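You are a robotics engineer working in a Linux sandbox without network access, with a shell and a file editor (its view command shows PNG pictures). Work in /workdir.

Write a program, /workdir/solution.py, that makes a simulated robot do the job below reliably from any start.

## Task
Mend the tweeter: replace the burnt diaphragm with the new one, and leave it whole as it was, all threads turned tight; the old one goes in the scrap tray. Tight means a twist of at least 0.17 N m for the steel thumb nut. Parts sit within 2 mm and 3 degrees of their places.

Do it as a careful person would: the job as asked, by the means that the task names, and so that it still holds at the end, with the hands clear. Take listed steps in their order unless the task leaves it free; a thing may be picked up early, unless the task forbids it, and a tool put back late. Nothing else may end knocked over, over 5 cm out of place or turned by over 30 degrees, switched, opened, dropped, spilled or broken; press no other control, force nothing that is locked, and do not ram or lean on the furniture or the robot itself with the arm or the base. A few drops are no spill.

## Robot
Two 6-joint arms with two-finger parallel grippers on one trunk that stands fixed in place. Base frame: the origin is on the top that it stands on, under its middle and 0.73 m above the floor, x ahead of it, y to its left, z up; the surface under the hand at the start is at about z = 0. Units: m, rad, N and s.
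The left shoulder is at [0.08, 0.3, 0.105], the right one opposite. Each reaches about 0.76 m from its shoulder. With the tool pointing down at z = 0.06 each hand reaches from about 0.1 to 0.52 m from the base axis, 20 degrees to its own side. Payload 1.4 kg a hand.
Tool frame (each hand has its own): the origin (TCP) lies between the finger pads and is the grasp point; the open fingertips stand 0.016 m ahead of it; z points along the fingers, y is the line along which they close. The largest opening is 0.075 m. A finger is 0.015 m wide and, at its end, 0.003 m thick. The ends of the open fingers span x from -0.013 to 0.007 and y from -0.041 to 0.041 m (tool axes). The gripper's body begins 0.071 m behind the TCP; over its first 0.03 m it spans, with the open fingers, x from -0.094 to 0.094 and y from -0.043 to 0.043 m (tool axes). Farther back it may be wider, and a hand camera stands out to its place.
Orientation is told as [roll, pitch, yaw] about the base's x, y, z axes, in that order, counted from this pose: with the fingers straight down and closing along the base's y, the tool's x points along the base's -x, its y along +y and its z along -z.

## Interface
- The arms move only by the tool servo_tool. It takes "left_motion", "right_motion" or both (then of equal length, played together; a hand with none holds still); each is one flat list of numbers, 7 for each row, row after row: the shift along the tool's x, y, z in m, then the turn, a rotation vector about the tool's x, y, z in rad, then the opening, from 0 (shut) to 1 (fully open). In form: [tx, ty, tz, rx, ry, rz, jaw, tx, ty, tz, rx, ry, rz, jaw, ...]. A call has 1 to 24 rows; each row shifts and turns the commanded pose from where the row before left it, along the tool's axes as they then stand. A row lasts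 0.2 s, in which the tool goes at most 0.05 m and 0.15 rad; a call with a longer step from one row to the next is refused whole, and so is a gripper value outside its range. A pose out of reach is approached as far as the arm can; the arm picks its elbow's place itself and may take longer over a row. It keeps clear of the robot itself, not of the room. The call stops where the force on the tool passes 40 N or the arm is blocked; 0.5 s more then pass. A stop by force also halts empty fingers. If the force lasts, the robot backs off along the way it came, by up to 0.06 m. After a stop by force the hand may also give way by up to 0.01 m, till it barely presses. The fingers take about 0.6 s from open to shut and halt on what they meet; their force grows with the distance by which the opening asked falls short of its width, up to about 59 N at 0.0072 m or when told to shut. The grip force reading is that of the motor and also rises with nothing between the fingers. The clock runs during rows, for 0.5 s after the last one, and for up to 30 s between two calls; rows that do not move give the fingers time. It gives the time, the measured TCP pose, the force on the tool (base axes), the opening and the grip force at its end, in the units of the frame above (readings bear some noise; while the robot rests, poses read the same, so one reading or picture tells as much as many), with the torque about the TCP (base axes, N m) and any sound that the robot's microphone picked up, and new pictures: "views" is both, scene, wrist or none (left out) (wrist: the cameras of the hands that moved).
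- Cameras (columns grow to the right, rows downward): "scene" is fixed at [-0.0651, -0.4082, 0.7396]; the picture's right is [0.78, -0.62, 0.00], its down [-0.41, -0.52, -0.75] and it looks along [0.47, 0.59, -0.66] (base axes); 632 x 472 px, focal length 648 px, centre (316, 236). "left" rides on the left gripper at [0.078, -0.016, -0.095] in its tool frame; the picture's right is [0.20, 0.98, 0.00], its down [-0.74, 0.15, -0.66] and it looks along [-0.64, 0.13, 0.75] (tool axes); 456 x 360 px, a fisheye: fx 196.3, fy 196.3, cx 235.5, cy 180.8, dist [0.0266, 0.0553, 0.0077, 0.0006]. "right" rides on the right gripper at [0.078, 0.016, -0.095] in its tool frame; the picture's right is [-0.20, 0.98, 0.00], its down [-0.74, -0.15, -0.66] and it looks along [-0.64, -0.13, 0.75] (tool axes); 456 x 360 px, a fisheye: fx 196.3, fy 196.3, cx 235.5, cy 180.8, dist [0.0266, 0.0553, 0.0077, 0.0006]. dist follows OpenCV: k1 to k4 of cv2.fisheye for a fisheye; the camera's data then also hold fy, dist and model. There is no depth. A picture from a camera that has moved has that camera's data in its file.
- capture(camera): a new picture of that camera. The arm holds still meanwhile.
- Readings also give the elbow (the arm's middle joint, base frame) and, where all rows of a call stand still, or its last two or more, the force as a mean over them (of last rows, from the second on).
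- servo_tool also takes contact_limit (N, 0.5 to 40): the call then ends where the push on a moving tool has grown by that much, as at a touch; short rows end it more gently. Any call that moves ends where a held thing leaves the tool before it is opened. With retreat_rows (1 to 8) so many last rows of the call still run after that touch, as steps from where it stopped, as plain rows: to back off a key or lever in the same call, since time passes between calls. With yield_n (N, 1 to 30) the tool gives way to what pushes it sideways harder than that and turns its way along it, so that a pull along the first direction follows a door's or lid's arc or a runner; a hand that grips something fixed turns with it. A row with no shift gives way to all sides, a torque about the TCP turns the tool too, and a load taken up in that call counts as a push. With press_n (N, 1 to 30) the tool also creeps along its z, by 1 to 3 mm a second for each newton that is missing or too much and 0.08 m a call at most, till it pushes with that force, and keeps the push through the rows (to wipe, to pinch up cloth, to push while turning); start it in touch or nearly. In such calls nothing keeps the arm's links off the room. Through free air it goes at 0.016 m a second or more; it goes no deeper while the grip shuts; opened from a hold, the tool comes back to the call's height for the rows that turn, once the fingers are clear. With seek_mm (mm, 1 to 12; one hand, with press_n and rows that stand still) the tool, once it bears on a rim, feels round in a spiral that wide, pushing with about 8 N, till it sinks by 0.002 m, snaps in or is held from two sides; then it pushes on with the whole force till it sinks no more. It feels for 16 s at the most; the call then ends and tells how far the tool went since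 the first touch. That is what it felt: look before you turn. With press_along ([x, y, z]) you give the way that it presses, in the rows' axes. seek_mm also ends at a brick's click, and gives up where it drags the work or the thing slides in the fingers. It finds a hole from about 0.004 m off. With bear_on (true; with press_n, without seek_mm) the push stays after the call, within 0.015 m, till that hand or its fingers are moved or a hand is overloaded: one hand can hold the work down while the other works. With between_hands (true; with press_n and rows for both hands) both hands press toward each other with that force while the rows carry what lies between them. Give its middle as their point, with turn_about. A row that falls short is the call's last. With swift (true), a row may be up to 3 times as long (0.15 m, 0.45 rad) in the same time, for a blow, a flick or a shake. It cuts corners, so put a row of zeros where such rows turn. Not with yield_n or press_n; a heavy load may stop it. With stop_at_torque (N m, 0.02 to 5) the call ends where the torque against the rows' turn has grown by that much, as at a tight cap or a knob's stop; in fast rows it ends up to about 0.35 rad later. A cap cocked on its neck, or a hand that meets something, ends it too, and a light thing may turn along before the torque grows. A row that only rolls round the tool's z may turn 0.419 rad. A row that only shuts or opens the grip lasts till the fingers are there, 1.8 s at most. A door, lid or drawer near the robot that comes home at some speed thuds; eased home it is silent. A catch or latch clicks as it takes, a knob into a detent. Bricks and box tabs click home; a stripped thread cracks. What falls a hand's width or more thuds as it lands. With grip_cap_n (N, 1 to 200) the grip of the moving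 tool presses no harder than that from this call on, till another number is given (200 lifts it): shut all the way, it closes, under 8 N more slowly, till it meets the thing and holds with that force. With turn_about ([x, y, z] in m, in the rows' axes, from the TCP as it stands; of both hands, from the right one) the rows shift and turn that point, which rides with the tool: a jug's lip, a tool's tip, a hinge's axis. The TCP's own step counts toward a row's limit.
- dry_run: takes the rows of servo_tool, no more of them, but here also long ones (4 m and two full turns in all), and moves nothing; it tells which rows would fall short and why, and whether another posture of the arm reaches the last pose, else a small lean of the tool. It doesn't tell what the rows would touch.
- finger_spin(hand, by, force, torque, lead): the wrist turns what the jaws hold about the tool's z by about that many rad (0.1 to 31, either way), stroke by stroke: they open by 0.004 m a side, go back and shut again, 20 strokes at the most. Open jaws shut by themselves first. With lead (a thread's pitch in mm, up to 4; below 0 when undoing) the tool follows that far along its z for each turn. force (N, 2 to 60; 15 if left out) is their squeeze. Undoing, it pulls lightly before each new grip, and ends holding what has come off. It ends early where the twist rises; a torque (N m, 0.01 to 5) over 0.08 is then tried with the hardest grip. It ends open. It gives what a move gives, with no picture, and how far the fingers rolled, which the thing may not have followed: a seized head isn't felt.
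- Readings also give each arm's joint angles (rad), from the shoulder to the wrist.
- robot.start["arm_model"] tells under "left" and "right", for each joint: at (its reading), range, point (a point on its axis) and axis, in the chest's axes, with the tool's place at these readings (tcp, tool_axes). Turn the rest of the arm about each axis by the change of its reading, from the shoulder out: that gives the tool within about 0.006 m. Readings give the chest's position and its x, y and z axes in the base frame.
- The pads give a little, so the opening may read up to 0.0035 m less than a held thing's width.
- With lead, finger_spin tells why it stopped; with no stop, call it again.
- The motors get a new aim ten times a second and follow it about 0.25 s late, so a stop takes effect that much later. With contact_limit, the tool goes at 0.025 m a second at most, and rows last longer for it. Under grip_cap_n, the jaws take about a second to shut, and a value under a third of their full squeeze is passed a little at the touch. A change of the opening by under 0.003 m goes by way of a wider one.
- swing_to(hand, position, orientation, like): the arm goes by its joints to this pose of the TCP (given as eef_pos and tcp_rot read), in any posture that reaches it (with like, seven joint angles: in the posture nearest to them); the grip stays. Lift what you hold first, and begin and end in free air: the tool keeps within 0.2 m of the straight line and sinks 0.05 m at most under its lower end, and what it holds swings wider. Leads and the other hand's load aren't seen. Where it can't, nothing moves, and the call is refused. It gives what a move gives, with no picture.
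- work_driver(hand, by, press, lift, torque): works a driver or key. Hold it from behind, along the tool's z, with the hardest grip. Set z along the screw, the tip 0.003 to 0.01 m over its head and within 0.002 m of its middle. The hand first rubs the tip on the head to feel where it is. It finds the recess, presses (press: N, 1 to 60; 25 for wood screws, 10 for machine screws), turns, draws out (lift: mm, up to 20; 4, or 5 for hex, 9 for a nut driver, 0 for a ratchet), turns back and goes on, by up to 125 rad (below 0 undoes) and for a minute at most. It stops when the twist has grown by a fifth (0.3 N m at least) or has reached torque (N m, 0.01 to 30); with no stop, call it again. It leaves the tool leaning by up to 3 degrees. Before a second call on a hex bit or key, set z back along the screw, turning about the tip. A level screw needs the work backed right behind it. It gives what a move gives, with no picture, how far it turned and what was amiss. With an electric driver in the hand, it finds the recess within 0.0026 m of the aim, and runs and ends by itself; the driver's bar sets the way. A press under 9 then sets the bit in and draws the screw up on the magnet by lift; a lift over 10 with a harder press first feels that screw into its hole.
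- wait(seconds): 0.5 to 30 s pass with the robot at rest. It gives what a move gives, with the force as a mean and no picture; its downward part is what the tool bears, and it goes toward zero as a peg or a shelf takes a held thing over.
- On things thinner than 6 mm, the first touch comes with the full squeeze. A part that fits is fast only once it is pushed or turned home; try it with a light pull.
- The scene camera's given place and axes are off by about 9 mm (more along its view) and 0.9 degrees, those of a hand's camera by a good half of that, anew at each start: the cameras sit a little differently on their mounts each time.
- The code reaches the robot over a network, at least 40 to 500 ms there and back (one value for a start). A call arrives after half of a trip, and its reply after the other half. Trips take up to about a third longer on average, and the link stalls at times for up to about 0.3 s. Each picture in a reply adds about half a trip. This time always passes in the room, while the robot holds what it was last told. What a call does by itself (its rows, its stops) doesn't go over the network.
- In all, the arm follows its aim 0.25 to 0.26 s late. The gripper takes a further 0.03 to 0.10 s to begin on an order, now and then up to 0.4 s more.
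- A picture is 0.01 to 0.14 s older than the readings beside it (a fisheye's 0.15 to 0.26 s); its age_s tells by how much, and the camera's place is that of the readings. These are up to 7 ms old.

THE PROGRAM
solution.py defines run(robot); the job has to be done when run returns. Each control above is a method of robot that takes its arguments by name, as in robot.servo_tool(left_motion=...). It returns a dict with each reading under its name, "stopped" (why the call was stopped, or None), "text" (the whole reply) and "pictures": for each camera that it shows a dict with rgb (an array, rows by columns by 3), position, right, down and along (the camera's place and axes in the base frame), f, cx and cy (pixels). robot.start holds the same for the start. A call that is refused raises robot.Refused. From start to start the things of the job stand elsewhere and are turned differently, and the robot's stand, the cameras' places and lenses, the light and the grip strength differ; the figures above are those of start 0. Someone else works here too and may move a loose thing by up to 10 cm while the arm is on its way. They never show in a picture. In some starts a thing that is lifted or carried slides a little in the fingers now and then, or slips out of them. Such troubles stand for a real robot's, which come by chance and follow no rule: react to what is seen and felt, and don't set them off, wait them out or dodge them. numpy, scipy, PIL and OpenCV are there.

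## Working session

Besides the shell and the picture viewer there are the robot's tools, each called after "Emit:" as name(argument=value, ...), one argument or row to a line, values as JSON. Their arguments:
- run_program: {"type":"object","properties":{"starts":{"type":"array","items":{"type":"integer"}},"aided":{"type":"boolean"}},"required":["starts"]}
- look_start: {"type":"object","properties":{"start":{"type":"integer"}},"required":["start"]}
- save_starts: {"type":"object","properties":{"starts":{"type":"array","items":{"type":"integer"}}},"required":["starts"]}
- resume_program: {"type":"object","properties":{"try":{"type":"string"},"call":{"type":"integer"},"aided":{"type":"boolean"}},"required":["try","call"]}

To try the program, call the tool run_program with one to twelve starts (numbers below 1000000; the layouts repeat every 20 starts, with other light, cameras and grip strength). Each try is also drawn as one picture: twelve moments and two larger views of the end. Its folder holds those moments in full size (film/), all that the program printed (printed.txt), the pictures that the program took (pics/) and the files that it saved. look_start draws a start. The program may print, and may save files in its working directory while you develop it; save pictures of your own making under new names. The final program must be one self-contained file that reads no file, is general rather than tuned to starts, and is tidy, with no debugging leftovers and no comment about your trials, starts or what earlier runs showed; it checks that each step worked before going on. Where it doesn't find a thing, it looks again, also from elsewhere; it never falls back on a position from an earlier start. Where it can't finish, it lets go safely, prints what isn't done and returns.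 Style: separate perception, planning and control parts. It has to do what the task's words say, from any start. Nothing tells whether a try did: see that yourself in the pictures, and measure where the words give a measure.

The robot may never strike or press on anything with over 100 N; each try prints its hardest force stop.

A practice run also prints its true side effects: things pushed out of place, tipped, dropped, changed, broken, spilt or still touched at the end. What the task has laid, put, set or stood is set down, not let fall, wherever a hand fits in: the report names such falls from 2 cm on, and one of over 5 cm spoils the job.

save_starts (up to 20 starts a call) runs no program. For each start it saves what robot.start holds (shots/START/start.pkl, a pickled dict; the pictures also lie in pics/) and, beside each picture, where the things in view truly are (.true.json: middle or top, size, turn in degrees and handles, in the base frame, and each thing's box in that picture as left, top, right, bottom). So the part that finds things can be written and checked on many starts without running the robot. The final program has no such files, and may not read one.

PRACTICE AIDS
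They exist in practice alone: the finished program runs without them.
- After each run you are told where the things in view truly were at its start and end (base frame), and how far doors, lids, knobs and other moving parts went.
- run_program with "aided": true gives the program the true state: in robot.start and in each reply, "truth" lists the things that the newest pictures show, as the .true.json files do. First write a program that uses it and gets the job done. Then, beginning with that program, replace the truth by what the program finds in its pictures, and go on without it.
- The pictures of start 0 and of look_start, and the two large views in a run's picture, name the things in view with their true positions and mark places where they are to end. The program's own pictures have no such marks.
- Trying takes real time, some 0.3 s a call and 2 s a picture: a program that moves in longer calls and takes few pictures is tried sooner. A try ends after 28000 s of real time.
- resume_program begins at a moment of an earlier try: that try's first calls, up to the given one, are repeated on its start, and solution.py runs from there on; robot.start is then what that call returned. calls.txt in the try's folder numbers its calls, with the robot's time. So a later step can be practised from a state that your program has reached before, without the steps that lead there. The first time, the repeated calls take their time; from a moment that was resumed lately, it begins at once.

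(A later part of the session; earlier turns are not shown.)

```bash
cd /workdir && wc -l src/*.py && cat src/a_geometry.py src/b_things.py
```

```text
  159 src/a_geometry.py
  164 src/b_things.py
  724 src/c_perception.py
  237 src/d_planning.py
  105 src/e_control.py
  421 src/f_job.py
 1810 total
import cv2
import numpy as np
from scipy import ndimage
from scipy.spatial import ConvexHull
from scipy.spatial.transform import Rotation

UP = np.array([0.0, 0.0, 1.0])
TOOL_DOWN = np.diag([-1.0, 1.0, -1.0])


class Trouble(Exception):
    """A step did not work out."""


def turn(vector):
    """Rotation matrix of a rotation vector."""
    return cv2.Rodrigues(np.asarray(vector, float))[0]


def turn_vector(matrix):
    """Rotation vector of a rotation matrix."""
    return Rotation.from_matrix(matrix).as_rotvec()


def frame(position=(0, 0, 0), axes=None):
    """Homogeneous matrix of a place and its axes."""
    result = np.eye(4)
    result[:3, 3] = position
    if axes is not None:
        u, _, v = np.linalg.svd(axes)
        result[:3, :3] = u @ v
    return result


def inverse(pose):
    result = np.eye(4)
    result[:3, :3] = pose[:3, :3].T
    result[:3, 3] = -pose[:3, :3].T @ pose[:3, 3]
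    return result


def carry(pose, points):
    """Points given in the frame `pose`, told in the outer frame."""
    return np.asarray(points) @ pose[:3, :3].T + pose[:3, 3]


def shifted(pose, shift):
    result = pose.copy()
    result[:3, 3] += shift
    return result


def upright(x, y, z, yaw=0.0):
    return frame((x, y, z), turn(UP * yaw))


def gap(target, pose):
    """Shift and rotation vector, in the outer frame, that lead from pose to target."""
    return np.r_[target[:3, 3] - pose[:3, 3], turn_vector(target[:3, :3] @ pose[:3, :3].T)]


def nudged(pose, step):
    """The pose after a step as `gap` tells it."""
    result = shifted(pose, step[:3])
    result[:3, :3] = turn(step[3:]) @ pose[:3, :3]
    return result


def hand_pose(position, yaw, lean=0.0):
    """Tool pose with the fingers down; `lean` tips them away from the camera's side."""
    return frame(position, turn(UP * yaw) @ turn((0, -lean, 0)) @ TOOL_DOWN)


def hand_yaw(pose):
    return np.arctan2(-pose[0, 1], pose[1, 1])


def hand_lean(pose):
    return np.arctan2(pose[:3, 2] @ heading(hand_yaw(pose)), -pose[2, 2])


def yaw_of(pose):
    return np.arctan2(pose[1, 0], pose[0, 0])


def between(start, end, pace, turn_pace):
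    """Even steps from one pose to another, the latter included."""
    step = gap(end, start)
    count = int(np.ceil(max(norm(step[:3]) / pace, norm(step[3:]) / turn_pace, 1)))
    return [nudged(start, step * i / count) for i in range(1, count + 1)]


def heading(angle):
    return np.array([np.cos(angle), np.sin(angle), 0.0])


def wrap(angle, period=2 * np.pi):
    return (angle + period / 2) % period - period / 2


def norm(vector, axis=None):
    return np.linalg.norm(vector, axis=axis)


def apart(place, other):
    """Distance as seen from above."""
    return norm(np.asarray(place)[..., :2] - np.asarray(other)[..., :2], -1)


class Linkage:
    """The arm's nominal kinematics, over its six real joints."""

    def __init__(self, start, side):
        model = start["arm_model"][side]
        chest = frame(start["chest position"], np.array(start["chest axes"]).T)
        self.used = [i for i, axis in enumerate(model["axis"]) if norm(axis) > 0.5]
        self.home = np.array(model["at"])[self.used]
        self.limits = np.array(model["range"])[self.used]
        self.limits[2, 0] = max(self.limits[2, 0], 0.5)  # A stretched elbow spoils the force reading.
        self.points = carry(chest, np.array(model["point"])[self.used])
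        axes = np.array(model["axis"])[self.used] @ chest[:3, :3].T
        self.axes = axes / norm(axes, 1)[:, None]
        self.tool = chest @ frame(model["tcp"], np.array(model["tool_axes"]).T)

    def chain(self, joints):
        """Tool pose, and a point on and the direction of each joint's axis."""
        pose, points, axes = np.eye(4), [], []
        for point, axis, angle in zip(self.points, self.axes, joints - self.home):
            points.append(carry(pose, point))
            axes.append(pose[:3, :3] @ axis)
            step = np.eye(4)
            step[:3, :3] = turn(axis * angle)
            step[:3, 3] = point - step[:3, :3] @ point
            pose = pose @ step
        return pose @ self.tool, np.array(points), np.array(axes)

    def solve(self, target, joints, low=-np.inf, high=np.inf):
        """Joint angles near `joints` that give the target pose, and how far they miss it.

        Where the bounds do not allow the pose, its turn gives way rather than its place.
        """
        joints, weights = np.clip(joints, low, high), np.repeat((1.0, 0.03), 3)
        for _ in range(40):
            pose, points, axes = self.chain(joints)
            error = gap(target, pose) * weights
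            slopes = np.hstack([np.cross(axes, pose[:3, 3] - points), axes]) * weights
            free = np.ones(6, bool)
            for _ in range(3):
                used = slopes * free[:, None]
                step = np.linalg.solve(used @ used.T + 1e-7 * np.eye(6), used @ error)
                free &= ~((joints <= low) & (step < 0) | (joints >= high) & (step > 0))
            if np.abs(step).max() < 1e-6:
                break
            joints = np.clip(joints + step * min(1.0, 0.3 / np.abs(step).max()), low, high)
        return joints, norm(error)

    def bearing(self, position):
        """The direction in which the arm stretches to reach a place."""
        return np.arctan2(position[1] - self.points[0][1], position[0] - self.points[0][0])


# ---------------------------------------------------------------------------------------------
# What is known of the things: sizes in metres, each from its foot
# ---------------------------------------------------------------------------------------------

class Solid:
    """A convex body. `rim` rows hold a point, its outward normal and the rim's direction."""

    def __init__(self, corners, rim=()):
        self.corners = np.asarray(corners, float)
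        self.planes = np.unique(ConvexHull(self.corners).equations.round(9), axis=0)
        self.rim = np.reshape(rim, (-1, 9))

    def distance(self, points):
        return (points @ self.planes[:, :3].T + self.planes[:, 3]).max(axis=-1)

    def meet(self, eye, rays):
        """After how many of their lengths rays from the eye enter the body, and its normal there."""
        slope = rays @ self.planes[:, :3].T
        slope = np.where(np.abs(slope) < 1e-12, 1e-12, slope)
        meeting = -(self.planes[:, :3] @ eye + self.planes[:, 3]) / slope
        entries = np.where(slope < 0, meeting, 0)
        entry, leaving = entries.max(-1), np.where(slope > 0, meeting, np.inf).min(-1)
        return np.where(entry < leaving, entry, np.inf), self.planes[entries.argmax(-1), :3]

    def crossed(self, eye, rays):
        return np.isfinite(self.meet(eye, rays)[0])


def circle(radius, z, centre=(0, 0)):
    count = max(16, int(radius * 1500))
    angles = np.arange(count) * 2 * np.pi / count
    outward = np.c_[np.cos(angles), np.sin(angles), np.zeros(count)]
    return np.hstack([np.r_[centre, z] + radius * outward, outward, np.cross(UP, outward)])


def rectangle(half, z, corner):
    rows = []
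    for quarter in range(4):
        outward = heading(quarter * np.pi / 2)
        along = np.cross(UP, outward)
        reach = half[1 - quarter % 2] - corner
        rows += [np.r_[outward * half[quarter % 2] + along * step + UP * z, outward, along]
                 for step in np.linspace(-reach, reach, int(reach / 0.004))]
    return np.array(rows)


def drum(radius, low, high, centre=(0, 0)):
    rim = np.vstack([circle(radius, low, centre), circle(radius, high, centre)])
    return Solid(rim[:, :3], rim)


def block(x_range, y_range, z_range, rim=()):
    return Solid([(x, y, z) for x in x_range for y in y_range for z in z_range], rim)


def placed(pose, rim):
    axes = pose[:3, :3].T
    return np.hstack([carry(pose, rim[:, :3]), rim[:, 3:6] @ axes, rim[:, 6:] @ axes])


class Kind:
    """A sort of thing: its bodies, those that show its colour, and how the fingers take it.

    `grip` holds the fingertips' height over its foot, and how far beyond the TCP its axis crosses
    the middle of the pads. `leans` lists the hand's leans that suit it, the best first.
    """

    def __init__(self, name, solids, colour, coloured=None, width=0.0, grip=None, leans=()):
        self.name, self.solids, self.colour, self.coloured = name, solids, colour, coloured or solids
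        self.width, self.grip, self.leans = width, grip, leans
        self.outline = np.vstack([solid.rim for solid in self.coloured])
        self.points = np.vstack([solid.rim[:, :3] for solid in solids])
        self.radius = norm(self.points[:, :2], 1).max()
        self.height = self.points[:, 2].max()


class Thing:
    """A thing in the world. It may ride on a carrier: the magnet or the arm."""

    def __init__(self, kind, pose, carrier=None):
        self.kind, self.lost = kind, False
        self.put(pose, carrier)

    def put(self, pose, carrier=None):
        self.carrier = carrier
        self.local = pose if carrier is None else inverse(carrier.pose) @ pose

    @property
    def pose(self):
        return self.local if self.carrier is None else self.carrier.pose @ self.local

    @property
    def foot(self):
        return self.pose[:3, 3]

    @property
    def points(self):
        return carry(self.pose, self.kind.points)

    @property
    def middle(self):
        return carry(self.pose, UP * self.kind.height / 2)

    @property
    def toppled(self):
        return self.pose[2, 2] < 0.7

    def crossed(self, eye, points, solids=None):
        """Which lines of sight from the eye through the points meet the thing."""
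        back = inverse(self.pose)
        eye, points = carry(back, eye), carry(back, points)
        return np.any([solid.crossed(eye, points - eye) for solid in solids or self.kind.solids], 0)


BOARD_TOP = 0.011
BOARD_HALF = np.array([0.1626, 0.368])
BOARD_CORNER = 0.04
BOARD_RIM = rectangle(BOARD_HALF, 0.0, BOARD_CORNER)

PLATE_TOP = 0.036
CAP_SEAT = 0.048
COVER_TOP = 0.029
STUD_TOP = 0.0763
STUD_ANGLES = np.arange(3) * 2 * np.pi / 3
STUD_PLACES = np.array([0.043 * heading(angle) for angle in STUD_ANGLES])
THREAD_PITCH = 0.0008
THREAD_LENGTH = 0.0048
TRAY_HALF = np.array([0.06, 0.048])
TRAY_WALL = 0.004
POLE_HEIGHT = 0.005

MAGNET_BODY = [drum(0.056, 0.006, 0.027), drum(0.053, 0.027, PLATE_TOP)]
STUDS = [drum(0.0026, PLATE_TOP, STUD_TOP, place[:2]) for place in STUD_PLACES]
MAGNET = Kind("magnet", MAGNET_BODY + STUDS, "dark", MAGNET_BODY)
COVER = Kind("rear cover", [drum(0.055, 0, COVER_TOP), drum(0.015, COVER_TOP, 0.044)], "dark",
             width=0.030, grip=(0.031, 0.009), leans=(0.25, 0.32))
NUT = Kind("thumb nut", [drum(0.0123, 0.013, 0.0248), drum(0.0063, 0.003, 0.013),
                         drum(0.0085, 0, 0.003)], "steel",
           width=0.0245, grip=(0.0045, 0.0), leans=(0.22, 0.3, 0.1, 0.45, -0.1))
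CAP = Kind("damper cap", [drum(0.0275, 0, 0.0115)], "yellow", [drum(0.0277, 0.0092, 0.0107)],
           width=0.055, grip=(0.0028, 0.011), leans=(0.12, 0.2))
DIAPHRAGM_BODY = [drum(0.028, 0.0003, 0.012), drum(0.021, 0.012, 0.018)]
NEW = Kind("new diaphragm", DIAPHRAGM_BODY, "red",
           width=0.056, grip=(0.003, 0.011), leans=(0.1, 0.17))
BURNT = Kind("burnt diaphragm", DIAPHRAGM_BODY, "dark",
             width=0.056, grip=(0.003, 0.011), leans=(0.15, 0.22))
TRAY = Kind("scrap tray",
            [block((-0.06, 0.06), (-0.048, 0.048), (0, 0.024),
                   np.vstack([rectangle(TRAY_HALF, z, 0.008) for z in (0, 0.024)]))], "yellow")

MAX_OPENING = 0.075
FINGERTIP = np.array([0.0038, 0.0022, 0.016])
FINGER = np.array([(0.006, -0.001, 0.018), (0.006, 0.005, 0.018), (-0.008, -0.001, 0.018),
                   (-0.008, 0.005, 0.018), (0.007, -0.001, -0.06), (0.005, 0.026, -0.052),
                   (-0.08, -0.001, -0.06), (-0.08, 0.026, -0.052), (0.005, 0.026, -0.075),
                   (0.005, -0.001, -0.075)])
PALM = block((-0.1, 0), (-0.066, 0.066), (-0.3, -0.064))
CAMERA = block((0.06, 0.098), (-0.036, 0.004), (-0.115, -0.08))


def fingers(opening):
    return [Solid((FINGER + (0, opening / 2, 0)) * (1, side, 1)) for side in (1, -1)]
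```

```bash
cd /workdir && cat src/c_perception.py
```

```text
# ---------------------------------------------------------------------------------------------
# Perception
# ---------------------------------------------------------------------------------------------

class View:
    """A picture of the hand's camera, with the camera's place in the tool and in the world."""

    def __init__(self, picture, opening, mount):
        self.rgb = picture["rgb"].astype(np.float32)
        self.focal, self.lens = picture["f"], picture["dist"]
        self.centre = np.array([picture["cx"], picture["cy"]])
        self.read = camera_pose(picture)
        self.pose, self.mount = self.read, mount
        self.opening, self.hand = opening, fingers(opening) + [PALM]
        red, green, blue = np.moveaxis(self.rgb, 2, 0)
        self.grey = (red + green + blue) / 3
        tint = (blue - red) / (blue + red + 10)
        self.board = tint / (np.median(tint[tint > 0.1]) if (tint > 0.1).any() else 0.2)
        # For each colour: an image for placing edges, and one that is near 1 on that colour.
        self.cues = {"dark": (red - blue, 1 - self.board),
                     "red": (red - green, (red - green) / (red + green + 10) / 0.38),
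                     "yellow": (green - blue, (green - blue) / (green + blue + 10) / 0.55)}

    @property
    def eye(self):
        return self.pose[:3, 3]

    @property
    def tool(self):
        return self.pose @ inverse(self.mount)

    def bend(self, angle):
        return angle * np.polyval(np.r_[self.lens[::-1], 1], angle * angle)

    def pixels(self, points):
        """Pixels of points that are told in the camera's frame."""
        radius = np.hypot(points[..., 0], points[..., 1]) + 1e-12
        scale = self.focal * self.bend(np.arctan2(radius, points[..., 2])) / radius
        return points[..., :2] * scale[..., None] + self.centre

    def project(self, points):
        return self.pixels(carry(inverse(self.pose), points))

    def rays(self, pixels):
        offset = (pixels - self.centre) / self.focal
        radius = norm(offset, -1)[..., None] + 1e-12
        table = np.linspace(0, 1.5, 3000)
        angle = np.interp(radius, self.bend(table), table)
        return np.concatenate([offset * np.sin(angle) / radius, np.cos(angle)], -1)

    def on_level(self, pixels, level):
        """The points at this height that the pixels show."""
        rays = self.rays(pixels) @ self.pose[:3, :3].T
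        return self.eye + rays * (level - self.eye[2]) / np.minimum(rays[..., 2:], -1e-3)

    def sample(self, image, pixels):
        return ndimage.map_coordinates(image, [pixels[..., 1], pixels[..., 0]], order=1,
                                       mode="nearest")

    def clear(self, pixels):
        """Which pixels lie in the picture and do not show the hand."""
        size = np.array(self.grey.shape[::-1])
        inside = (pixels > 3).all(-1) & (pixels < size - 4).all(-1)
        inside &= norm(pixels - self.centre, -1) < size[0] / 2
        rays = self.rays(pixels) @ self.mount[:3, :3].T
        return inside & ~np.any([part.crossed(self.mount[:3, 3], rays) for part in self.hand], 0)

    def plan(self, plane, half, cell):
        """A grid on a plane, as points in the world and as pixels."""
        x, y = (np.arange(-round(size / cell), round(size / cell) + 1) * cell for size in half)
        x, y = np.meshgrid(x, y, indexing="ij")
        points = carry(plane, np.stack([x, y, np.zeros_like(x)], -1))
        return points, self.project(points)

    def edges(self, rim, cue, window):
        """Seeks the edge of a colour across a rim: which rows show it, where, and the normals."""
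        pixels = self.project(rim[:, :3])
        along = self.project(rim[:, :3] + 1e-4 * rim[:, 6:]) - pixels
        outward = self.project(rim[:, :3] + 1e-4 * rim[:, 3:6]) - pixels
        normals = np.c_[along[:, 1], -along[:, 0]] / (norm(along, 1)[:, None] + 1e-12)
        normals *= np.sign((normals * outward).sum(1))[:, None]
        steps = np.arange(-window - 3, window + 3.01, 0.5)
        lines = pixels[:, None] + normals[:, None] * steps[:, None]
        fall = -2 * ndimage.gaussian_filter1d(self.sample(cue[0], lines), 1.6, axis=1, order=1)
        share = self.sample(cue[1], lines)
        score = np.where((np.roll(share, 5, 1) > 0.6) & (np.roll(share, -5, 1) < 0.5), fall, 0)
        rows, best = np.arange(len(rim)), score[:, 6:-6].argmax(1) + 6
        before, peak, after = (fall[rows, best + step] for step in (-1, 0, 1))
        fine = np.clip(0.5 * (before - after) / (before - 2 * peak + after - 1e-9), -1, 1)
        found = pixels + normals * (steps[best] + 0.5 * fine - 0.13)[:, None]
        shown = (score[rows, best] > 3) & (peak >= before) & (peak >= after)
        shown &= self.clear(pixels) & self.clear(found)
        return shown, found[shown], normals[shown]

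    def outline(self, thing, others):
        """The rim points of a thing that form its outline here and that no other thing hides."""
        rim = placed(thing.pose, thing.kind.outline)
        beside = rim[:, :3] + 0.0004 * rim[:, 3:6]
        free = self.clear(self.project(beside))
        free &= ~thing.crossed(self.eye, beside, solids=thing.kind.coloured)
        for other in others:
            free &= ~other.crossed(self.eye, beside)
        return thing.kind.outline[free]


def camera_pose(picture):
    return frame(picture["position"], np.c_[picture["right"], picture["down"], picture["along"]])


def robust_step(residuals, state, prior, information, noise, window):
    """One robust Gauss-Newton step. Gives the new state and its information."""
    first = residuals(state)
    slopes = np.array([residuals(state + 1e-6 * unit) - first for unit in np.eye(len(state))]).T
    slopes, start = slopes * 1e6, state
    for tolerance in np.array([3, 3, 1, 1, 1, 1]) * max(window / 5, 0.4):
        error = first + slopes @ (state - start)
        weights = 1 / noise ** 2 / (1 + (error / (tolerance * np.where(noise < 0.5, 2.5, 1))) ** 2)
        total = information + slopes.T @ (slopes * weights[:, None])
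        state = state - np.linalg.solve(
            total, information @ (state - prior) + slopes.T @ (weights * error))
    return state, total


def find_fingertips(view):
    """The fingertips that stand out against the board: points in the tool, and their pixels."""
    points, pixels = [], []
    to_camera = inverse(view.mount)
    lengths, widths = np.arange(-32, 22, 0.25), np.arange(-26, 26, 0.25)
    for side in (1, -1):
        tip = (FINGERTIP + (0, view.opening / 2, 0)) * (1, side, 1)
        expected = view.pixels(carry(to_camera, tip))
        ahead = expected - view.pixels(carry(to_camera, tip + (0, side * 0.001, -0.015)))
        ahead /= norm(ahead)
        across = np.array([-ahead[1], ahead[0]])
        patch = expected + lengths[:, None, None] * ahead + widths[:, None] * across
        labels = ndimage.label(view.sample(view.board, patch) < 0.5)[0]
        if not labels[0].any():
            continue
        finger = labels == np.bincount(labels[0][labels[0] > 0]).argmax()
        end, width = np.flatnonzero(finger.any(1))[-1], finger.sum(1) * 0.25
        if not (50 <= end <= len(lengths) - 12 and 2.5 < width[end - 16] < 10
                and 6 < width[end - 48] < 17):
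            continue
        warmth = view.sample(view.cues["dark"][0], patch)
        middle = int(np.flatnonzero(finger[end - 8]).mean())
        beyond = warmth[end + 8:end + 12, max(middle - 8, 0):middle + 8]
        level = (np.median(beyond) + np.median(warmth[end - 48][finger[end - 48]])) / 2
        labels = ndimage.label(warmth > level)[0]
        finger = labels == labels[end - 16, int(np.flatnonzero(finger[end - 16]).mean())]
        end = np.flatnonzero(finger.any(1))[-1]
        if 12 < end <= len(lengths) - 4:
            middle = np.nonzero(finger[end - 12:end - 5])[1].mean()
            points.append(tip)
            pixels.append(expected + lengths[end] * ahead + (widths[0] + 0.25 * middle) * across)
    return np.reshape(points, (-1, 3)), np.reshape(pixels, (-1, 2))


class Calibration:
    """Tells where the tool truly is. A Kalman filter learns the arm's errors from the pictures.

    The world is tied to the board as it is first seen. The state holds the joints' offsets, their
    sag, the base's shift and tilt, the camera's mounting, the tweeter's place, and the joints'
    play, which is new in every picture.
    """

    OFFSETS, SAG, SHIFT, TILT = slice(0, 6), slice(6, 9), slice(9, 12), slice(12, 14)
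    MOUNT, TWEETER, PLAY = slice(14, 20), slice(20, 22), slice(22, 28)
    SPREAD = np.r_[0.06, 0.02, 0.02, 0.06, 0.04, 0.04, 0.01, 0.02, 0.02, 0.03, 0.03, 0.015,
                   0.01, 0.02, [0.006] * 3, [0.01] * 3, 0.02, 0.02, [0.0015] * 3, [0.002] * 3]

    def __init__(self, start):
        self.linkage = Linkage(start, "left")
        self.told_mount = inverse(self.linkage.tool) @ camera_pose(start["pictures"]["left"])
        self.reset()

    def reset(self):
        self.state = np.zeros(len(self.SPREAD))
        self.state[self.SAG] = 0.015, 0.04, 0.01
        self.covariance = np.diag(self.SPREAD ** 2)

    def levers(self, joints):
        tool, points, axes = self.linkage.chain(joints)
        moments = np.cross(UP, (points[5] + tool[:3, 3]) / 2 - points[1:4])
        return (moments * axes[1:4]).sum(1) - (0.4, 0.27, 0.04)

    def twist(self, state, levers):
        return state[self.OFFSETS] + state[self.PLAY] + np.r_[0, state[self.SAG] * levers, 0, 0]

    def base(self, state):
        return frame(state[self.SHIFT], turn(np.r_[state[self.TILT], 0]))

    def mount(self, state=None):
        return nudged(self.told_mount, (self.state if state is None else state)[self.MOUNT])

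    def tool(self, joints, state=None, levers=None):
        """The true pose of the tool at these joint readings."""
        state = self.state if state is None else state
        levers = self.levers(joints) if levers is None else levers
        return self.base(state) @ self.linkage.chain(joints + self.twist(state, levers))[0]

    def joints(self, target, near):
        """The readings that bring the tool to a pose or near it, and their room to the limits."""
        target, joints = inverse(self.base(self.state)) @ target, near
        for _ in range(2):
            twist = self.twist(self.state, self.levers(joints))
            low = self.linkage.limits[:, 0] + np.maximum(twist, 0) + 0.03
            high = self.linkage.limits[:, 1] + np.minimum(twist, 0) - 0.03
            true, miss = self.linkage.solve(target, joints + twist, low, high)
            joints = true - twist
        return joints, np.minimum(true - low, high - true).min() - miss

    def forget(self, part):
        self.covariance[part], self.covariance[:, part] = 0, 0
        self.covariance[part, part] = np.diag(self.SPREAD[part] ** 2)

    def absorb(self, view, near, board, tweeter, others, windows, tips=False, cue=None):
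        """Learns from a picture and gives it its true pose. Tells the share of edges that agree.

        `tweeter` lists the magnet and what is fixed on it, `others` the things that hide edges.
        """
        joints = self.linkage.solve(view.read @ inverse(self.told_mount), near)[0]
        levers = self.levers(joints)
        self.forget(self.PLAY)
        self.state = np.r_[self.state[:self.PLAY.start], np.zeros(6)]
        self.covariance[self.TWEETER, self.TWEETER] += np.eye(2) * 0.00005 ** 2
        prior, state, information = self.state, self.state, np.linalg.inv(self.covariance)
        tip_points, tip_pixels = find_fingertips(view) if tips else (np.zeros((0, 3)), 0)
        edge = placed(board, BOARD_RIM) * np.r_[1, 1, 1, -1, -1, -1, 1, 1, 1]

        def camera(x):
            return self.tool(joints, x, levers) @ self.mount(x)

        def residuals(x):
            points = rim[:, :3] + np.outer(rides, np.r_[(x - prior)[self.TWEETER], 0])
            across = ((view.pixels(carry(inverse(camera(x)), points)) - found) * normals).sum(1)
            at_tips = view.pixels(carry(inverse(self.mount(x)), tip_points)) - tip_pixels
            return np.r_[across, at_tips.ravel()]

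        for window in windows:
            view.pose, view.mount = camera(state), self.mount(state)
            free = view.clear(view.project(edge[:, :3]))
            for thing in tweeter + others:
                free &= ~thing.crossed(view.eye, edge[:, :3])
            rim = np.vstack([edge[free]] + [
                placed(thing.pose, view.outline(thing, [t for t in tweeter + others if t != thing]))
                for thing in tweeter])
            sought = rides = np.arange(len(rim)) >= free.sum()
            moved = rim.copy()
            moved[rides, :2] += (state - prior)[self.TWEETER]
            shown, found, normals = view.edges(moved, cue or view.cues["dark"], window)
            rim, rides = rim[shown], rides[shown]
            noise = np.r_[np.full(len(rim), 0.6), np.full(2 * len(tip_points), 0.4)]
            state, total = robust_step(residuals, state, prior, information, noise, window)
        self.state, self.covariance = state, np.linalg.inv(total)
        view.pose, view.mount = camera(state), self.mount(state)
        error = np.abs(residuals(state))
        agree = error[:len(rim)] < 1
        view.board_support = (agree & ~rides).sum(), (~sought).sum()
        view.tweeter_support = (agree & rides).sum(), sought.sum()
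        view.tips_seen = (error[len(rim):].reshape(-1, 2).max(1, initial=0) < 1.5).sum()
        return (state - prior)[self.TWEETER]


def board_cue(view):
    """A cue whose only edge is the outer one of the largest blue patch."""
    blue = ndimage.binary_opening(ndimage.gaussian_filter(view.board, 1) > 0.5, iterations=2)
    labels = ndimage.label(blue)[0]
    if not labels.any():
        return None
    patch = ndimage.binary_fill_holes(labels == np.bincount(labels[labels > 0]).argmax())
    return -50.0 * patch, 1.0 - patch


def find_board(view, cue):
    """A rough pose of the board, from its patch as it lies on the table."""
    points, pixels = view.plan(upright(*view.eye[:2], BOARD_TOP), (0.75, 0.75), 0.008)
    patch = points[(view.sample(cue[1], pixels) < 0.5) & view.clear(pixels)]
    if len(patch) < 1000:
        return None
    centre, size, angle = cv2.minAreaRect(patch[:, :2].astype(np.float32))
    yaw = np.radians(angle) + (np.pi / 2 if size[0] > size[1] else 0)
    return upright(*centre, BOARD_TOP, wrap(yaw, np.pi))


def disc(radius, cell, inner=-1.0):
    steps = np.arange(-int(radius / cell), int(radius / cell) + 1) * cell
    distance = np.hypot(steps[:, None], steps)
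    return ((distance <= radius) & (distance > inner)).astype(np.float32)


def colour_patches(view, kind, board, others, level=BOARD_TOP):
    """Places at a level where a thing of this colour and size seems to stand, the likeliest first."""
    cell, height = 0.003, kind.height / 2
    points, pixels = view.plan(shifted(board, UP * (level + height - BOARD_TOP)), BOARD_HALF + 0.09,
< truncated lines 297-446 >
...  seen, known = standout(view, pixels, board, others)

    def match(tilt, yaw):
        guess = Thing(NUT, resting(NUT, turn(UP * yaw) @ turn((0, tilt, 0)), place))
        look = steel_look(view, guess, pixels[margin:-margin, margin:-margin])
        gain = (cv2.matchTemplate(2 * seen, look, cv2.TM_CCORR)
                - cv2.matchTemplate(known, look * look, cv2.TM_CCORR))
        row, column = np.unravel_index(gain.argmax(), gain.shape)
        found = view.on_level(pixels[row + size, column + size], guess.middle[2])
        favour = 1.04 if abs(np.cos(tilt) - nut.pose[2, 2]) < 0.5 else 1.0
        return (gain.max() * favour, gain.max() / (look * look).sum(), yaw,
                shifted(guess.pose, found - guess.middle))

    def best(matches):
        return max(matches, key=lambda result: result[0])

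    lying = best(match(np.pi / 2, yaw) for yaw in np.arange(12) * np.pi / 6)
    lying = best(match(np.pi / 2, lying[2] + turned) for turned in np.arange(-3, 4) * 0.08)
    own = np.arctan2(-nut.pose[0, 1], nut.pose[1, 1])
    _, share, _, pose = best([match(0.0, own), match(np.pi, own), lying])
    return pose, share


def fit(view, thing, spread, others, windows, marks=(), axes=np.eye(3), pivot=0.0):
    """The thing's pose that fits its outline and marks best, and the share that bears it out.

    `spread` tells how far it may have shifted along and turned about `axes`; it turns about the
    point that lies `pivot` above its foot.
    """
    state, information = np.zeros(6), np.diag(1 / np.square(spread))
    mark_points = np.reshape([point for point, _ in marks], (-1, 3))
    mark_pixels = np.reshape([pixel for _, pixel in marks], (-1, 2))
    middle = thing.pose @ frame(UP * pivot)
    cue = view.cues[thing.kind.colour if thing.kind in (NEW, CAP) else "dark"]

    def pose(x):
        return nudged(middle, np.r_[axes @ x[:3], axes @ x[3:]]) @ frame(-UP * pivot)

    def residuals(x):
        across = ((view.project(carry(pose(x), rim[:, :3])) - found) * normals).sum(1)
        return np.r_[across, (view.project(carry(pose(x), mark_points)) - mark_pixels).ravel()]

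    for window in windows:
        outline = view.outline(Thing(thing.kind, pose(state)), others)
        outline = outline[:0] if thing.kind is NUT else outline
        shown, found, normals = view.edges(placed(pose(state), outline), cue, window)
        rim = outline[shown]
        noise = np.r_[np.full(len(rim), 0.6), np.full(2 * len(marks), 0.3)]
        state = robust_step(residuals, state, np.zeros(6), information, noise, window)[0]
    error = np.abs(residuals(state))
    agree, matched = (error[:len(rim)] < 1).sum(), (error[len(rim):].reshape(-1, 2) < 1).all(1).sum()
    view.fit_support = agree, len(outline), matched, len(marks)
    if thing.kind is NUT:
        return pose(state), float(matched)
    return pose(state), (agree + 6 * matched) / max(len(outline), 40 if thing.kind is TRAY else 24)


class Scene:
    """What is known of the board and the things on it, kept up to date from the pictures."""

    def __init__(self, calibration):
        self.calibration = calibration
        self.board = self.magnet = self.tray = None
        self.things = []
        self.stud_turns = []

    def add(self, kind, pose, carrier=None):
        self.things.append(Thing(kind, pose, carrier))
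        return self.things[-1]

    def seat(self, kind, stud=0):
        """The place of a part in the tweeter."""
        if kind is NUT:
            return self.magnet.pose @ frame(STUD_PLACES[stud] + UP * (PLATE_TOP + COVER_TOP))
        return self.magnet.pose @ frame(UP * (CAP_SEAT if kind is CAP else PLATE_TOP))

    def besides(self, thing):
        return [other for other in [self.magnet] + self.things
                if other is not thing and not other.lost]

    def free_studs(self, nut):
        """The studs that no other nut is on."""
        taken = [other.foot for other in self.besides(nut) if other.carrier is self.magnet]
        return [stud for stud in range(3)
                if all(apart(self.seat(NUT, stud)[:3, 3], foot) > 0.01 for foot in taken)]

    def fixed(self):
        """The bodies that make the tweeter's outline."""
        return [self.magnet] + [thing for thing in self.things
                                if thing.kind is COVER and thing.carrier is self.magnet]

    def ground(self, place):
        """The height of the surface under a place on which a nut could stand."""
        for thing in self.besides(None):
            local = np.abs(carry(inverse(thing.pose), place)[:2])
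            if thing.kind is COVER and norm(local) < COVER.radius:
                return thing.foot[2] + COVER_TOP
            if thing.kind is TRAY and (local < TRAY_HALF).all():
                return BOARD_TOP + TRAY_WALL
        return BOARD_TOP if beyond_board(self.board, place) < 0 else 0.0

    def perched(self, thing):
        """Whether a loose part is so near the tweeter or the tray that it may rest on one of them."""
        return (thing.carrier is None and thing.kind not in (NUT, TRAY)
                and any(apart(thing.middle, other.middle) < thing.kind.radius + other.kind.radius
                        for other in self.besides(thing) if other.kind in (MAGNET, TRAY)))

    def observe(self, view, joints, windows=(8, 4, 2.5, 2), tips=False):
        """Gives a picture its true pose, from the edges of the board and the tweeter."""
        fixed = [] if self.magnet.lost else self.fixed()
        loose = [thing for thing in self.besides(None) if thing not in fixed]
        shift = self.calibration.absorb(view, joints, self.board, fixed, loose, windows, tips)
        self.magnet.put(shifted(self.magnet.pose, np.r_[shift, 0]))

    def find_board(self, view, joints):
        """Ties the world to the board. Tells whether the picture shows it."""
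        calibration, cue = self.calibration, board_cue(view)
        view.pose = told = calibration.tool(joints) @ calibration.mount()
        board = find_board(view, cue) if cue else None
        if board is None:
            return False
        calibration.absorb(view, joints, board, [], [], (50, 30, 16, 8), cue=cue)
        board = told @ inverse(view.pose) @ board
        board = upright(*board[:2, 3], BOARD_TOP, yaw_of(board))
        calibration.reset()
        calibration.absorb(view, joints, board, [], [], (50, 30, 16, 8), cue=cue)
        calibration.absorb(view, joints, board, [], [], (4, 2.5, 2))
        if not borne_out(view.board_support):
            calibration.reset()
            return False
        self.board = board
        return True

    def find_tweeter(self, view, joints):
        """Looks for the tweeter, which is closed at first. Tells whether the picture shows it."""
        closed = self.magnet is None or len(self.fixed()) > 1
        yaw = yaw_of(self.board if self.magnet is None else self.magnet.pose)
        loose = [thing for thing in self.things if thing.carrier is not self.magnet]
        for place in colour_patches(view, MAGNET, self.board, loose, BOARD_TOP if closed else -0.005):
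            pose = upright(*place[:2], BOARD_TOP, yaw)
            body, cover = Thing(MAGNET, pose), Thing(COVER, shifted(pose, UP * PLATE_TOP))
            before = self.calibration.state, self.calibration.covariance.copy()
            self.calibration.forget(Calibration.TWEETER)
            shift = self.calibration.absorb(view, joints, self.board, [body, cover][:1 + closed],
                                            loose, (22, 14, 8, 4, 2.5, 2))
            if borne_out(view.tweeter_support):
                self.magnet = self.magnet or body
                self.magnet.put(shifted(pose, np.r_[shift, 0]))
                self.magnet.lost = False
                return True
            self.calibration.state, self.calibration.covariance = before
        return False

    def find_studs(self, view):
        """Refines the tweeter's turn from the bores of the nuts that sit on it."""
        top = PLATE_TOP + COVER_TOP + NUT.height
        if not self.stud_turns:
            pixels = [find_mark(view, self.magnet.pose @ frame(UP * top), 0.055, nut_response)]
        else:
            pixels = [find_mark(view, self.magnet.pose @ frame(place + UP * top), 0.008,
                                nut_response) for place in STUD_PLACES]
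        for pixel in [pixel for pixel, score in pixels if score > 0.5]:
            place = view.on_level(pixel, BOARD_TOP + top) - self.magnet.foot
            if abs(norm(place[:2]) - norm(STUD_PLACES[0])) < 0.003:
                known = yaw_of(self.magnet.pose)
                turned = wrap(np.arctan2(place[1], place[0]) - known, STUD_ANGLES[1])
                self.stud_turns.append(known + turned)
        if self.stud_turns:
            self.magnet.put(upright(*self.magnet.foot, np.median(self.stud_turns)))

    def hiders(self, thing):
        """The things that would spoil this one's outline."""
        return [other for other in self.besides(thing) if thing.kind not in (NEW, CAP)
                or other.points[:, 2].max() > thing.points[:, 2].max() + 0.001
                and other.kind is not MAGNET]

    def match(self, view, thing, reach):
        """The pose of a resting thing within reach of its place, and the share that bears it out."""
        if thing.kind is NUT:
            pose, share = match_nut(view, thing, reach, self.board, self.besides(thing))
            if share > 0.5 and pose[2, 2] > 0.7:
                pose = self.centre(view, Thing(NUT, pose), 0.004, 0.2)
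            return pose, 0.0 if pose is None else share
        spread = np.r_[2 * reach, 2 * reach, 0.0002, 0.002, 0.002, 0.3]
        if self.perched(thing):
            spread[2:5] = reach, 15 * reach, 15 * reach
        windows = [window for window in (30, 16) if window < 1600 * reach] + [10, 5, 2.5, 2]
        others, guesses, holes = self.hiders(thing), [thing], []
        if thing.kind is TRAY:
            guesses = [Thing(TRAY, thing.pose @ upright(0, 0, 0, turned))
                       for turned in np.arange(4) * np.pi / 4]
        elif thing.kind is COVER:
            guesses = [Thing(COVER, fit(view, thing, spread, others, windows)[0])]
            windows, holes = windows[-3:], find_holes(view, guesses[0], reach)
        return max((fit(view, guess, spread, others, windows, holes) for guess in guesses),
                   key=lambda result: result[1])

    def locate(self, view, thing, reach=0.008):
        """The pose of a thing that rests within reach of where it is thought to be, or None."""
        pose, support = self.match(view, thing, reach)
        return pose if support > 0.52 else None

    def centre(self, view, nut, reach, least=0.12):
        """The pose of an upright nut of known height, from its bore, or None."""
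        pixel, top = find_bore(view, nut, reach, least), carry(nut.pose, UP * NUT.height)
        return None if pixel is None else shifted(nut.pose, view.on_level(pixel, top[2]) - top)

    def gauge(self, view, nut, height):
        """The pose of a held nut whose foot is at a known height, or None."""
        return self.centre(view, Thing(NUT, shifted(nut.pose, UP * (height - nut.foot[2]))), 0.01)

    def find_on_stud(self, view, nut):
        """Looks for a nut on the studs that no other nut is known to be on."""
        for stud in self.free_studs(nut):
            guess = Thing(NUT, shifted(self.seat(NUT, stud), UP * THREAD_LENGTH / 2))
            if self.centre(view, guess, 0.004, 0.45) is not None:
                nut.put(shifted(guess.pose, UP * THREAD_LENGTH / 2), self.magnet)
                return True
        return False

    def find_in_tray(self, view, thing):
        """Looks in the tray for a patch of the thing's size that is neither tray nor board."""
        cell, height = 0.002, thing.kind.height / 2
        points, pixels = view.plan(shifted(self.tray.pose, UP * (TRAY_WALL + height)), TRAY_HALF, cell)
        foreign = (view.clear(pixels) & (view.sample(view.cues["yellow"][1], pixels) < 0.45)
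                   & (view.sample(view.board, pixels) < 0.5))
        kernel = disc(0.8 * thing.kind.radius, cell)
        share = cv2.filter2D(foreign.astype(np.float32), -1, kernel / kernel.sum(),
                             borderType=cv2.BORDER_CONSTANT)
        if share.max() < 0.75:
            return False
        thing.put(upright(*(points[share > share.max() - 0.05].mean(0) - UP * height)), self.tray)
        return True

    def guesses(self, view, thing):
        """Poses near which a picture seems to show a thing: on the board or on the tweeter."""
        kind, known = thing.kind, self.besides(thing)
        if kind is NUT:
            levels = [BOARD_TOP] + [other.foot[2] + COVER_TOP for other in known if other.kind is COVER]
            return [upright(*place[:2], self.ground(place)) for level in levels
                    for place in colour_patches(view, kind, self.board, known, level)
                    if abs(self.ground(place) - level) < 0.015]
        places = list(colour_patches(view, kind, self.board, known))
        if kind in (NEW, CAP, COVER):
            loose = [other for other in known if self.magnet not in (other, other.carrier)]
            places += [place for level in (0.03, 0.06)
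                       for place in colour_patches(view, kind, self.board, loose, level)
                       if apart(place, self.magnet.foot) < MAGNET.radius + kind.radius]
        return [upright(*place) for place in places]

    def search(self, view, thing):
        """Looks for a thing wherever it may have come to rest. Tells whether it was found."""
        kind, best = thing.kind, 0.52
        if (kind is NUT and self.find_on_stud(view, thing)
                or kind is BURNT and self.find_in_tray(view, thing)):
            return True
        for guess in self.guesses(view, thing):
            pose, support = self.match(view, Thing(kind, guess), 0.015)
            if support > best and all(norm(Thing(kind, pose).middle - other.middle) > 0.018
                                      for other in self.besides(thing) if other.kind is kind):
                thing.put(pose)
                best = support
        return best > 0.52

    def in_hand(self, view, thing, tool):
        """The pose of a held thing, which may have slid or swung between the pads, or None."""
        spread, marks = np.r_[0.001, 0.0005, 0.003, 0.01, 0.05, 0.02], []
        if thing.kind is NUT and (pixel := find_bore(view, thing, 0.016, 0.12)) is not None:
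            marks = [(UP * NUT.height, pixel)]
        elif thing.kind is COVER and thing.foot[2] > BOARD_TOP + 0.05:
            marks = find_holes(view, thing, 0.008)
        pose, support = fit(view, thing, spread, self.hiders(thing), (10, 5, 2.5, 2), marks,
                            turn(UP * hand_yaw(tool)), thing.kind.grip[0] + 0.005)
        return pose if support >= 0.5 else None


def borne_out(support):
    agree, sought = support
    return agree >= max(20, 0.5 * sought)
```

```bash
cd /workdir && sed -n 294,450p src/c_perception.py
```

```text
    """Places at a level where a thing of this colour and size seems to stand, the likeliest first."""
    cell, height = 0.003, kind.height / 2
    points, pixels = view.plan(shifted(board, UP * (level + height - BOARD_TOP)), BOARD_HALF + 0.09,
                               cell)
    if kind is NUT:
        colour, seen = standout(view, pixels, board, others)
        bare, colour, seen = colour < 0.3, colour > 0.5, seen > 0
    else:
        seen = view.clear(pixels)
        for other in others:
            seen &= ~other.crossed(view.eye, points)
        bare = view.sample(view.board, pixels) > 0.5
        colour = view.sample(view.cues[kind.colour][1], pixels) > 0.65
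    if kind.colour == "dark":
        seen &= beyond_board(board, view.on_level(pixels, BOARD_TOP)) < -0.004
        for name in ("red", "yellow"):
            colour &= view.sample(view.cues[name][1], pixels) < 0.6

    def share(mask, kernel):
        return cv2.filter2D((mask & seen).astype(np.float32), -1, kernel / kernel.sum())

    inner, outer = disc(kind.radius, cell), disc(kind.radius * 1.9, cell, kind.radius * 1.4)
    score = share(colour, inner) - share(bare, inner) - share(colour, outer)
    peaks = (score == ndimage.maximum_filter(score, int(kind.radius / cell) * 2)) & (score > 0.3)
    return points[peaks][np.argsort(-score[peaks])][:6] - UP * height


def ring_samples(image, radius, cell, count):
    """For each cell of a grid, the values on a circle round it, with the circle's last."""
    shifts = [radius / cell * heading(angle) for angle in np.arange(count) * 2 * np.pi / count]
    return np.stack([cv2.warpAffine(image, np.float32([[1, 0, -x], [0, 1, -y]]), image.shape[::-1],
                                    borderMode=cv2.BORDER_REPLICATE) for x, y, _ in shifts], -1)


def ring_contrast(image, radius, cell, count):
    return (ring_samples(image, radius + 0.0009, cell, count)
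            - ring_samples(image, radius - 0.0009, cell, count))


def nut_response(shade, cell):
    """High in the middle of an even disc of the nut's size that has a dark bore."""
    core = cv2.GaussianBlur(shade, (0, 0), 0.0009 / cell)
    around = np.sort(ring_samples(core, 0.0052, cell, 12), -1)
    bore = np.clip(around[..., 1] - core, 0, 0.35)
    bore += 0.3 * np.clip(ring_contrast(shade, 0.0025, cell, 12), -0.1, 0.5).mean(-1)
    rim = np.minimum(np.abs(ring_contrast(shade, 0.0123, cell, 24)), 0.3).mean(-1)
    inner = np.minimum(np.abs(ring_contrast(shade, 0.008, cell, 24)), 0.3).mean(-1)
    return bore + 1.5 * (rim - inner)


def hole_response(shade, cell):
    """High in the middle of a stud hole in an even surface, whatever shows through the hole."""
    edge = np.minimum(np.abs(ring_contrast(shade, 0.0028, cell, 16)), 0.35).mean(-1)
    outside = np.minimum(np.abs(ring_contrast(shade, 0.0055, cell, 16)), 0.35).mean(-1)
    return 2 * (edge - outside)


def find_mark(view, plane, reach, response, doubt=0.0):
    """The best answer to a filter on a plane, within reach of its origin: pixel and score.

    An answer at the end of the reach has to be better by `doubt` than one in the middle.
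    """
    cell = 0.0004 if reach < 0.02 else 0.0007
    points, pixels = view.plan(plane, (reach + 0.014,) * 2, cell)
    score = response(np.log(view.sample(view.grey, pixels) + 8).astype(np.float32), cell)
    score = cv2.GaussianBlur(score, (0, 0), 0.8)
    offset = norm(points - plane[:3, 3], -1) / reach
    allowed = (offset < 1) & view.clear(pixels)
    row, column = np.unravel_index(np.where(allowed, score - doubt * offset, -9).argmax(), score.shape)
    if not allowed[row, column]:
        return None, 0.0
    near = np.s_[row - 2:row + 3, column - 2:column + 3]
    weights = np.maximum(score[near] - 0.9 * score[row, column], 0)[..., None] + 1e-12
    return (pixels[near] * weights).sum((0, 1)) / weights.sum(), score[row, column]


def find_holes(view, cover, reach):
    """The cover's stud holes on the camera's side, each as a point of the cover and its pixel."""
    toward, holes = carry(inverse(cover.pose), view.eye)[:2], []
    for place in STUD_PLACES:
        if place[:2] @ toward > -0.3 * norm(place) * norm(toward):
            point = place + UP * COVER_TOP
            pixel, score = find_mark(view, cover.pose @ frame(point), reach, hole_response)
            if score > 0.35:
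                holes.append((point, pixel))
    return holes


def find_bore(view, nut, reach, least):
    """The pixel of the bore in an upright nut's top, or None."""
    pixel, score = find_mark(view, nut.pose @ frame(UP * NUT.height), reach, nut_response, 14 * reach)
    return pixel if score > least else None


def beyond_board(board, points):
    """How far points lie outside the board's edge; below zero they lie over it."""
    over = np.abs(carry(inverse(board), points)[..., :2]) - BOARD_HALF + BOARD_CORNER
    return norm(np.maximum(over, 0), -1) + np.minimum(over.max(-1), 0) - BOARD_CORNER


def standout(view, pixels, board, others):
    """How much pixels differ from the plain surface behind them, and where that can be told."""
    points = view.on_level(pixels, BOARD_TOP)
    beyond, free = beyond_board(board, points), view.clear(pixels)
    surfaces = []
    for other in sorted(others, key=lambda thing: (thing.kind is TRAY, -thing.middle[2])):
        covered = other.crossed(view.eye, points)
        if other.kind in (COVER, TRAY):
            surfaces.append(ndimage.binary_erosion(covered, iterations=2, border_value=1) & free)
        free &= ~ndimage.binary_dilation(covered)
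    surfaces += [free & (beyond < -0.002), free & (beyond > 0.012) & (beyond < 0.12)]
    red, green, blue = (np.log(view.sample(view.rgb[..., i], pixels) + 8) for i in range(3))
    hue, shade = np.stack([red - blue, green - (red + blue) / 2], -1), (red + green + blue) / 3
    result = np.zeros(free.shape, np.float32)
    for surface in [surface for surface in surfaces if surface.any()]:
        usual = np.median(hue[surface], axis=0)
        result[surface] = (norm(hue[surface] - usual, -1) / np.clip(norm(usual), 0.3, 0.8)
                           + np.maximum(shade[surface] - np.median(shade[surface]) - 0.25, 0))
    for name in ("red", "yellow"):
        result *= view.sample(view.cues[name][1], pixels) < 0.55
    return np.minimum(result, 1), np.any(surfaces, 0).astype(np.float32)


def steel_look(view, thing, pixels):
    """How much a steel thing would stand out: fully where it mirrors the room, else a little."""
    eye = carry(inverse(thing.pose), view.eye)
    rays = view.rays(pixels) @ view.pose[:3, :3].T @ thing.pose[:3, :3]
    nearest, look = np.full(rays.shape[:-1], np.inf), np.zeros(rays.shape[:-1], np.float32)
    for solid in thing.kind.solids:
        depth, normals = solid.meet(eye, rays)
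        mirrored = rays - 2 * (rays * normals).sum(-1, keepdims=True) * normals
        look = np.where(depth < nearest, np.where(mirrored @ thing.pose[2, :3] > 0, 1, 0.4), look)
        nearest = np.minimum(depth, nearest)
    return cv2.GaussianBlur(look.astype(np.float32), (0, 0), 0.8)


def resting(kind, axes, place):
    """The pose in which a thing with these axes rests with its middle over a place."""
    pose = frame(place - axes[:, 2] * kind.height / 2, axes)
    return shifted(pose, UP * (place[2] - carry(pose, kind.points)[:, 2].min()))


def match_nut(view, nut, reach, board, others):
    """How a nut that rests near its place stands or lies, and the share of it that is borne out.

    Where the picture leaves it open, the nut is taken to rest as it was thought to.
    """
    place = np.r_[nut.middle[:2], nut.points[:, 2].min()]
    scale = view.focal / norm(nut.middle - view.eye)
    size, margin = int(0.021 * scale), int(reach * scale) + 1
    steps = np.arange(-size - margin, size + margin + 1)
    pixels = np.stack(np.meshgrid(steps, steps), -1) + view.project(nut.middle)
    seen, known = standout(view, pixels, board, others)

    def match(tilt, yaw):
        guess = Thing(NUT, resting(NUT, turn(UP * yaw) @ turn((0, tilt, 0)), place))
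        look = steel_look(view, guess, pixels[margin:-margin, margin:-margin])
```

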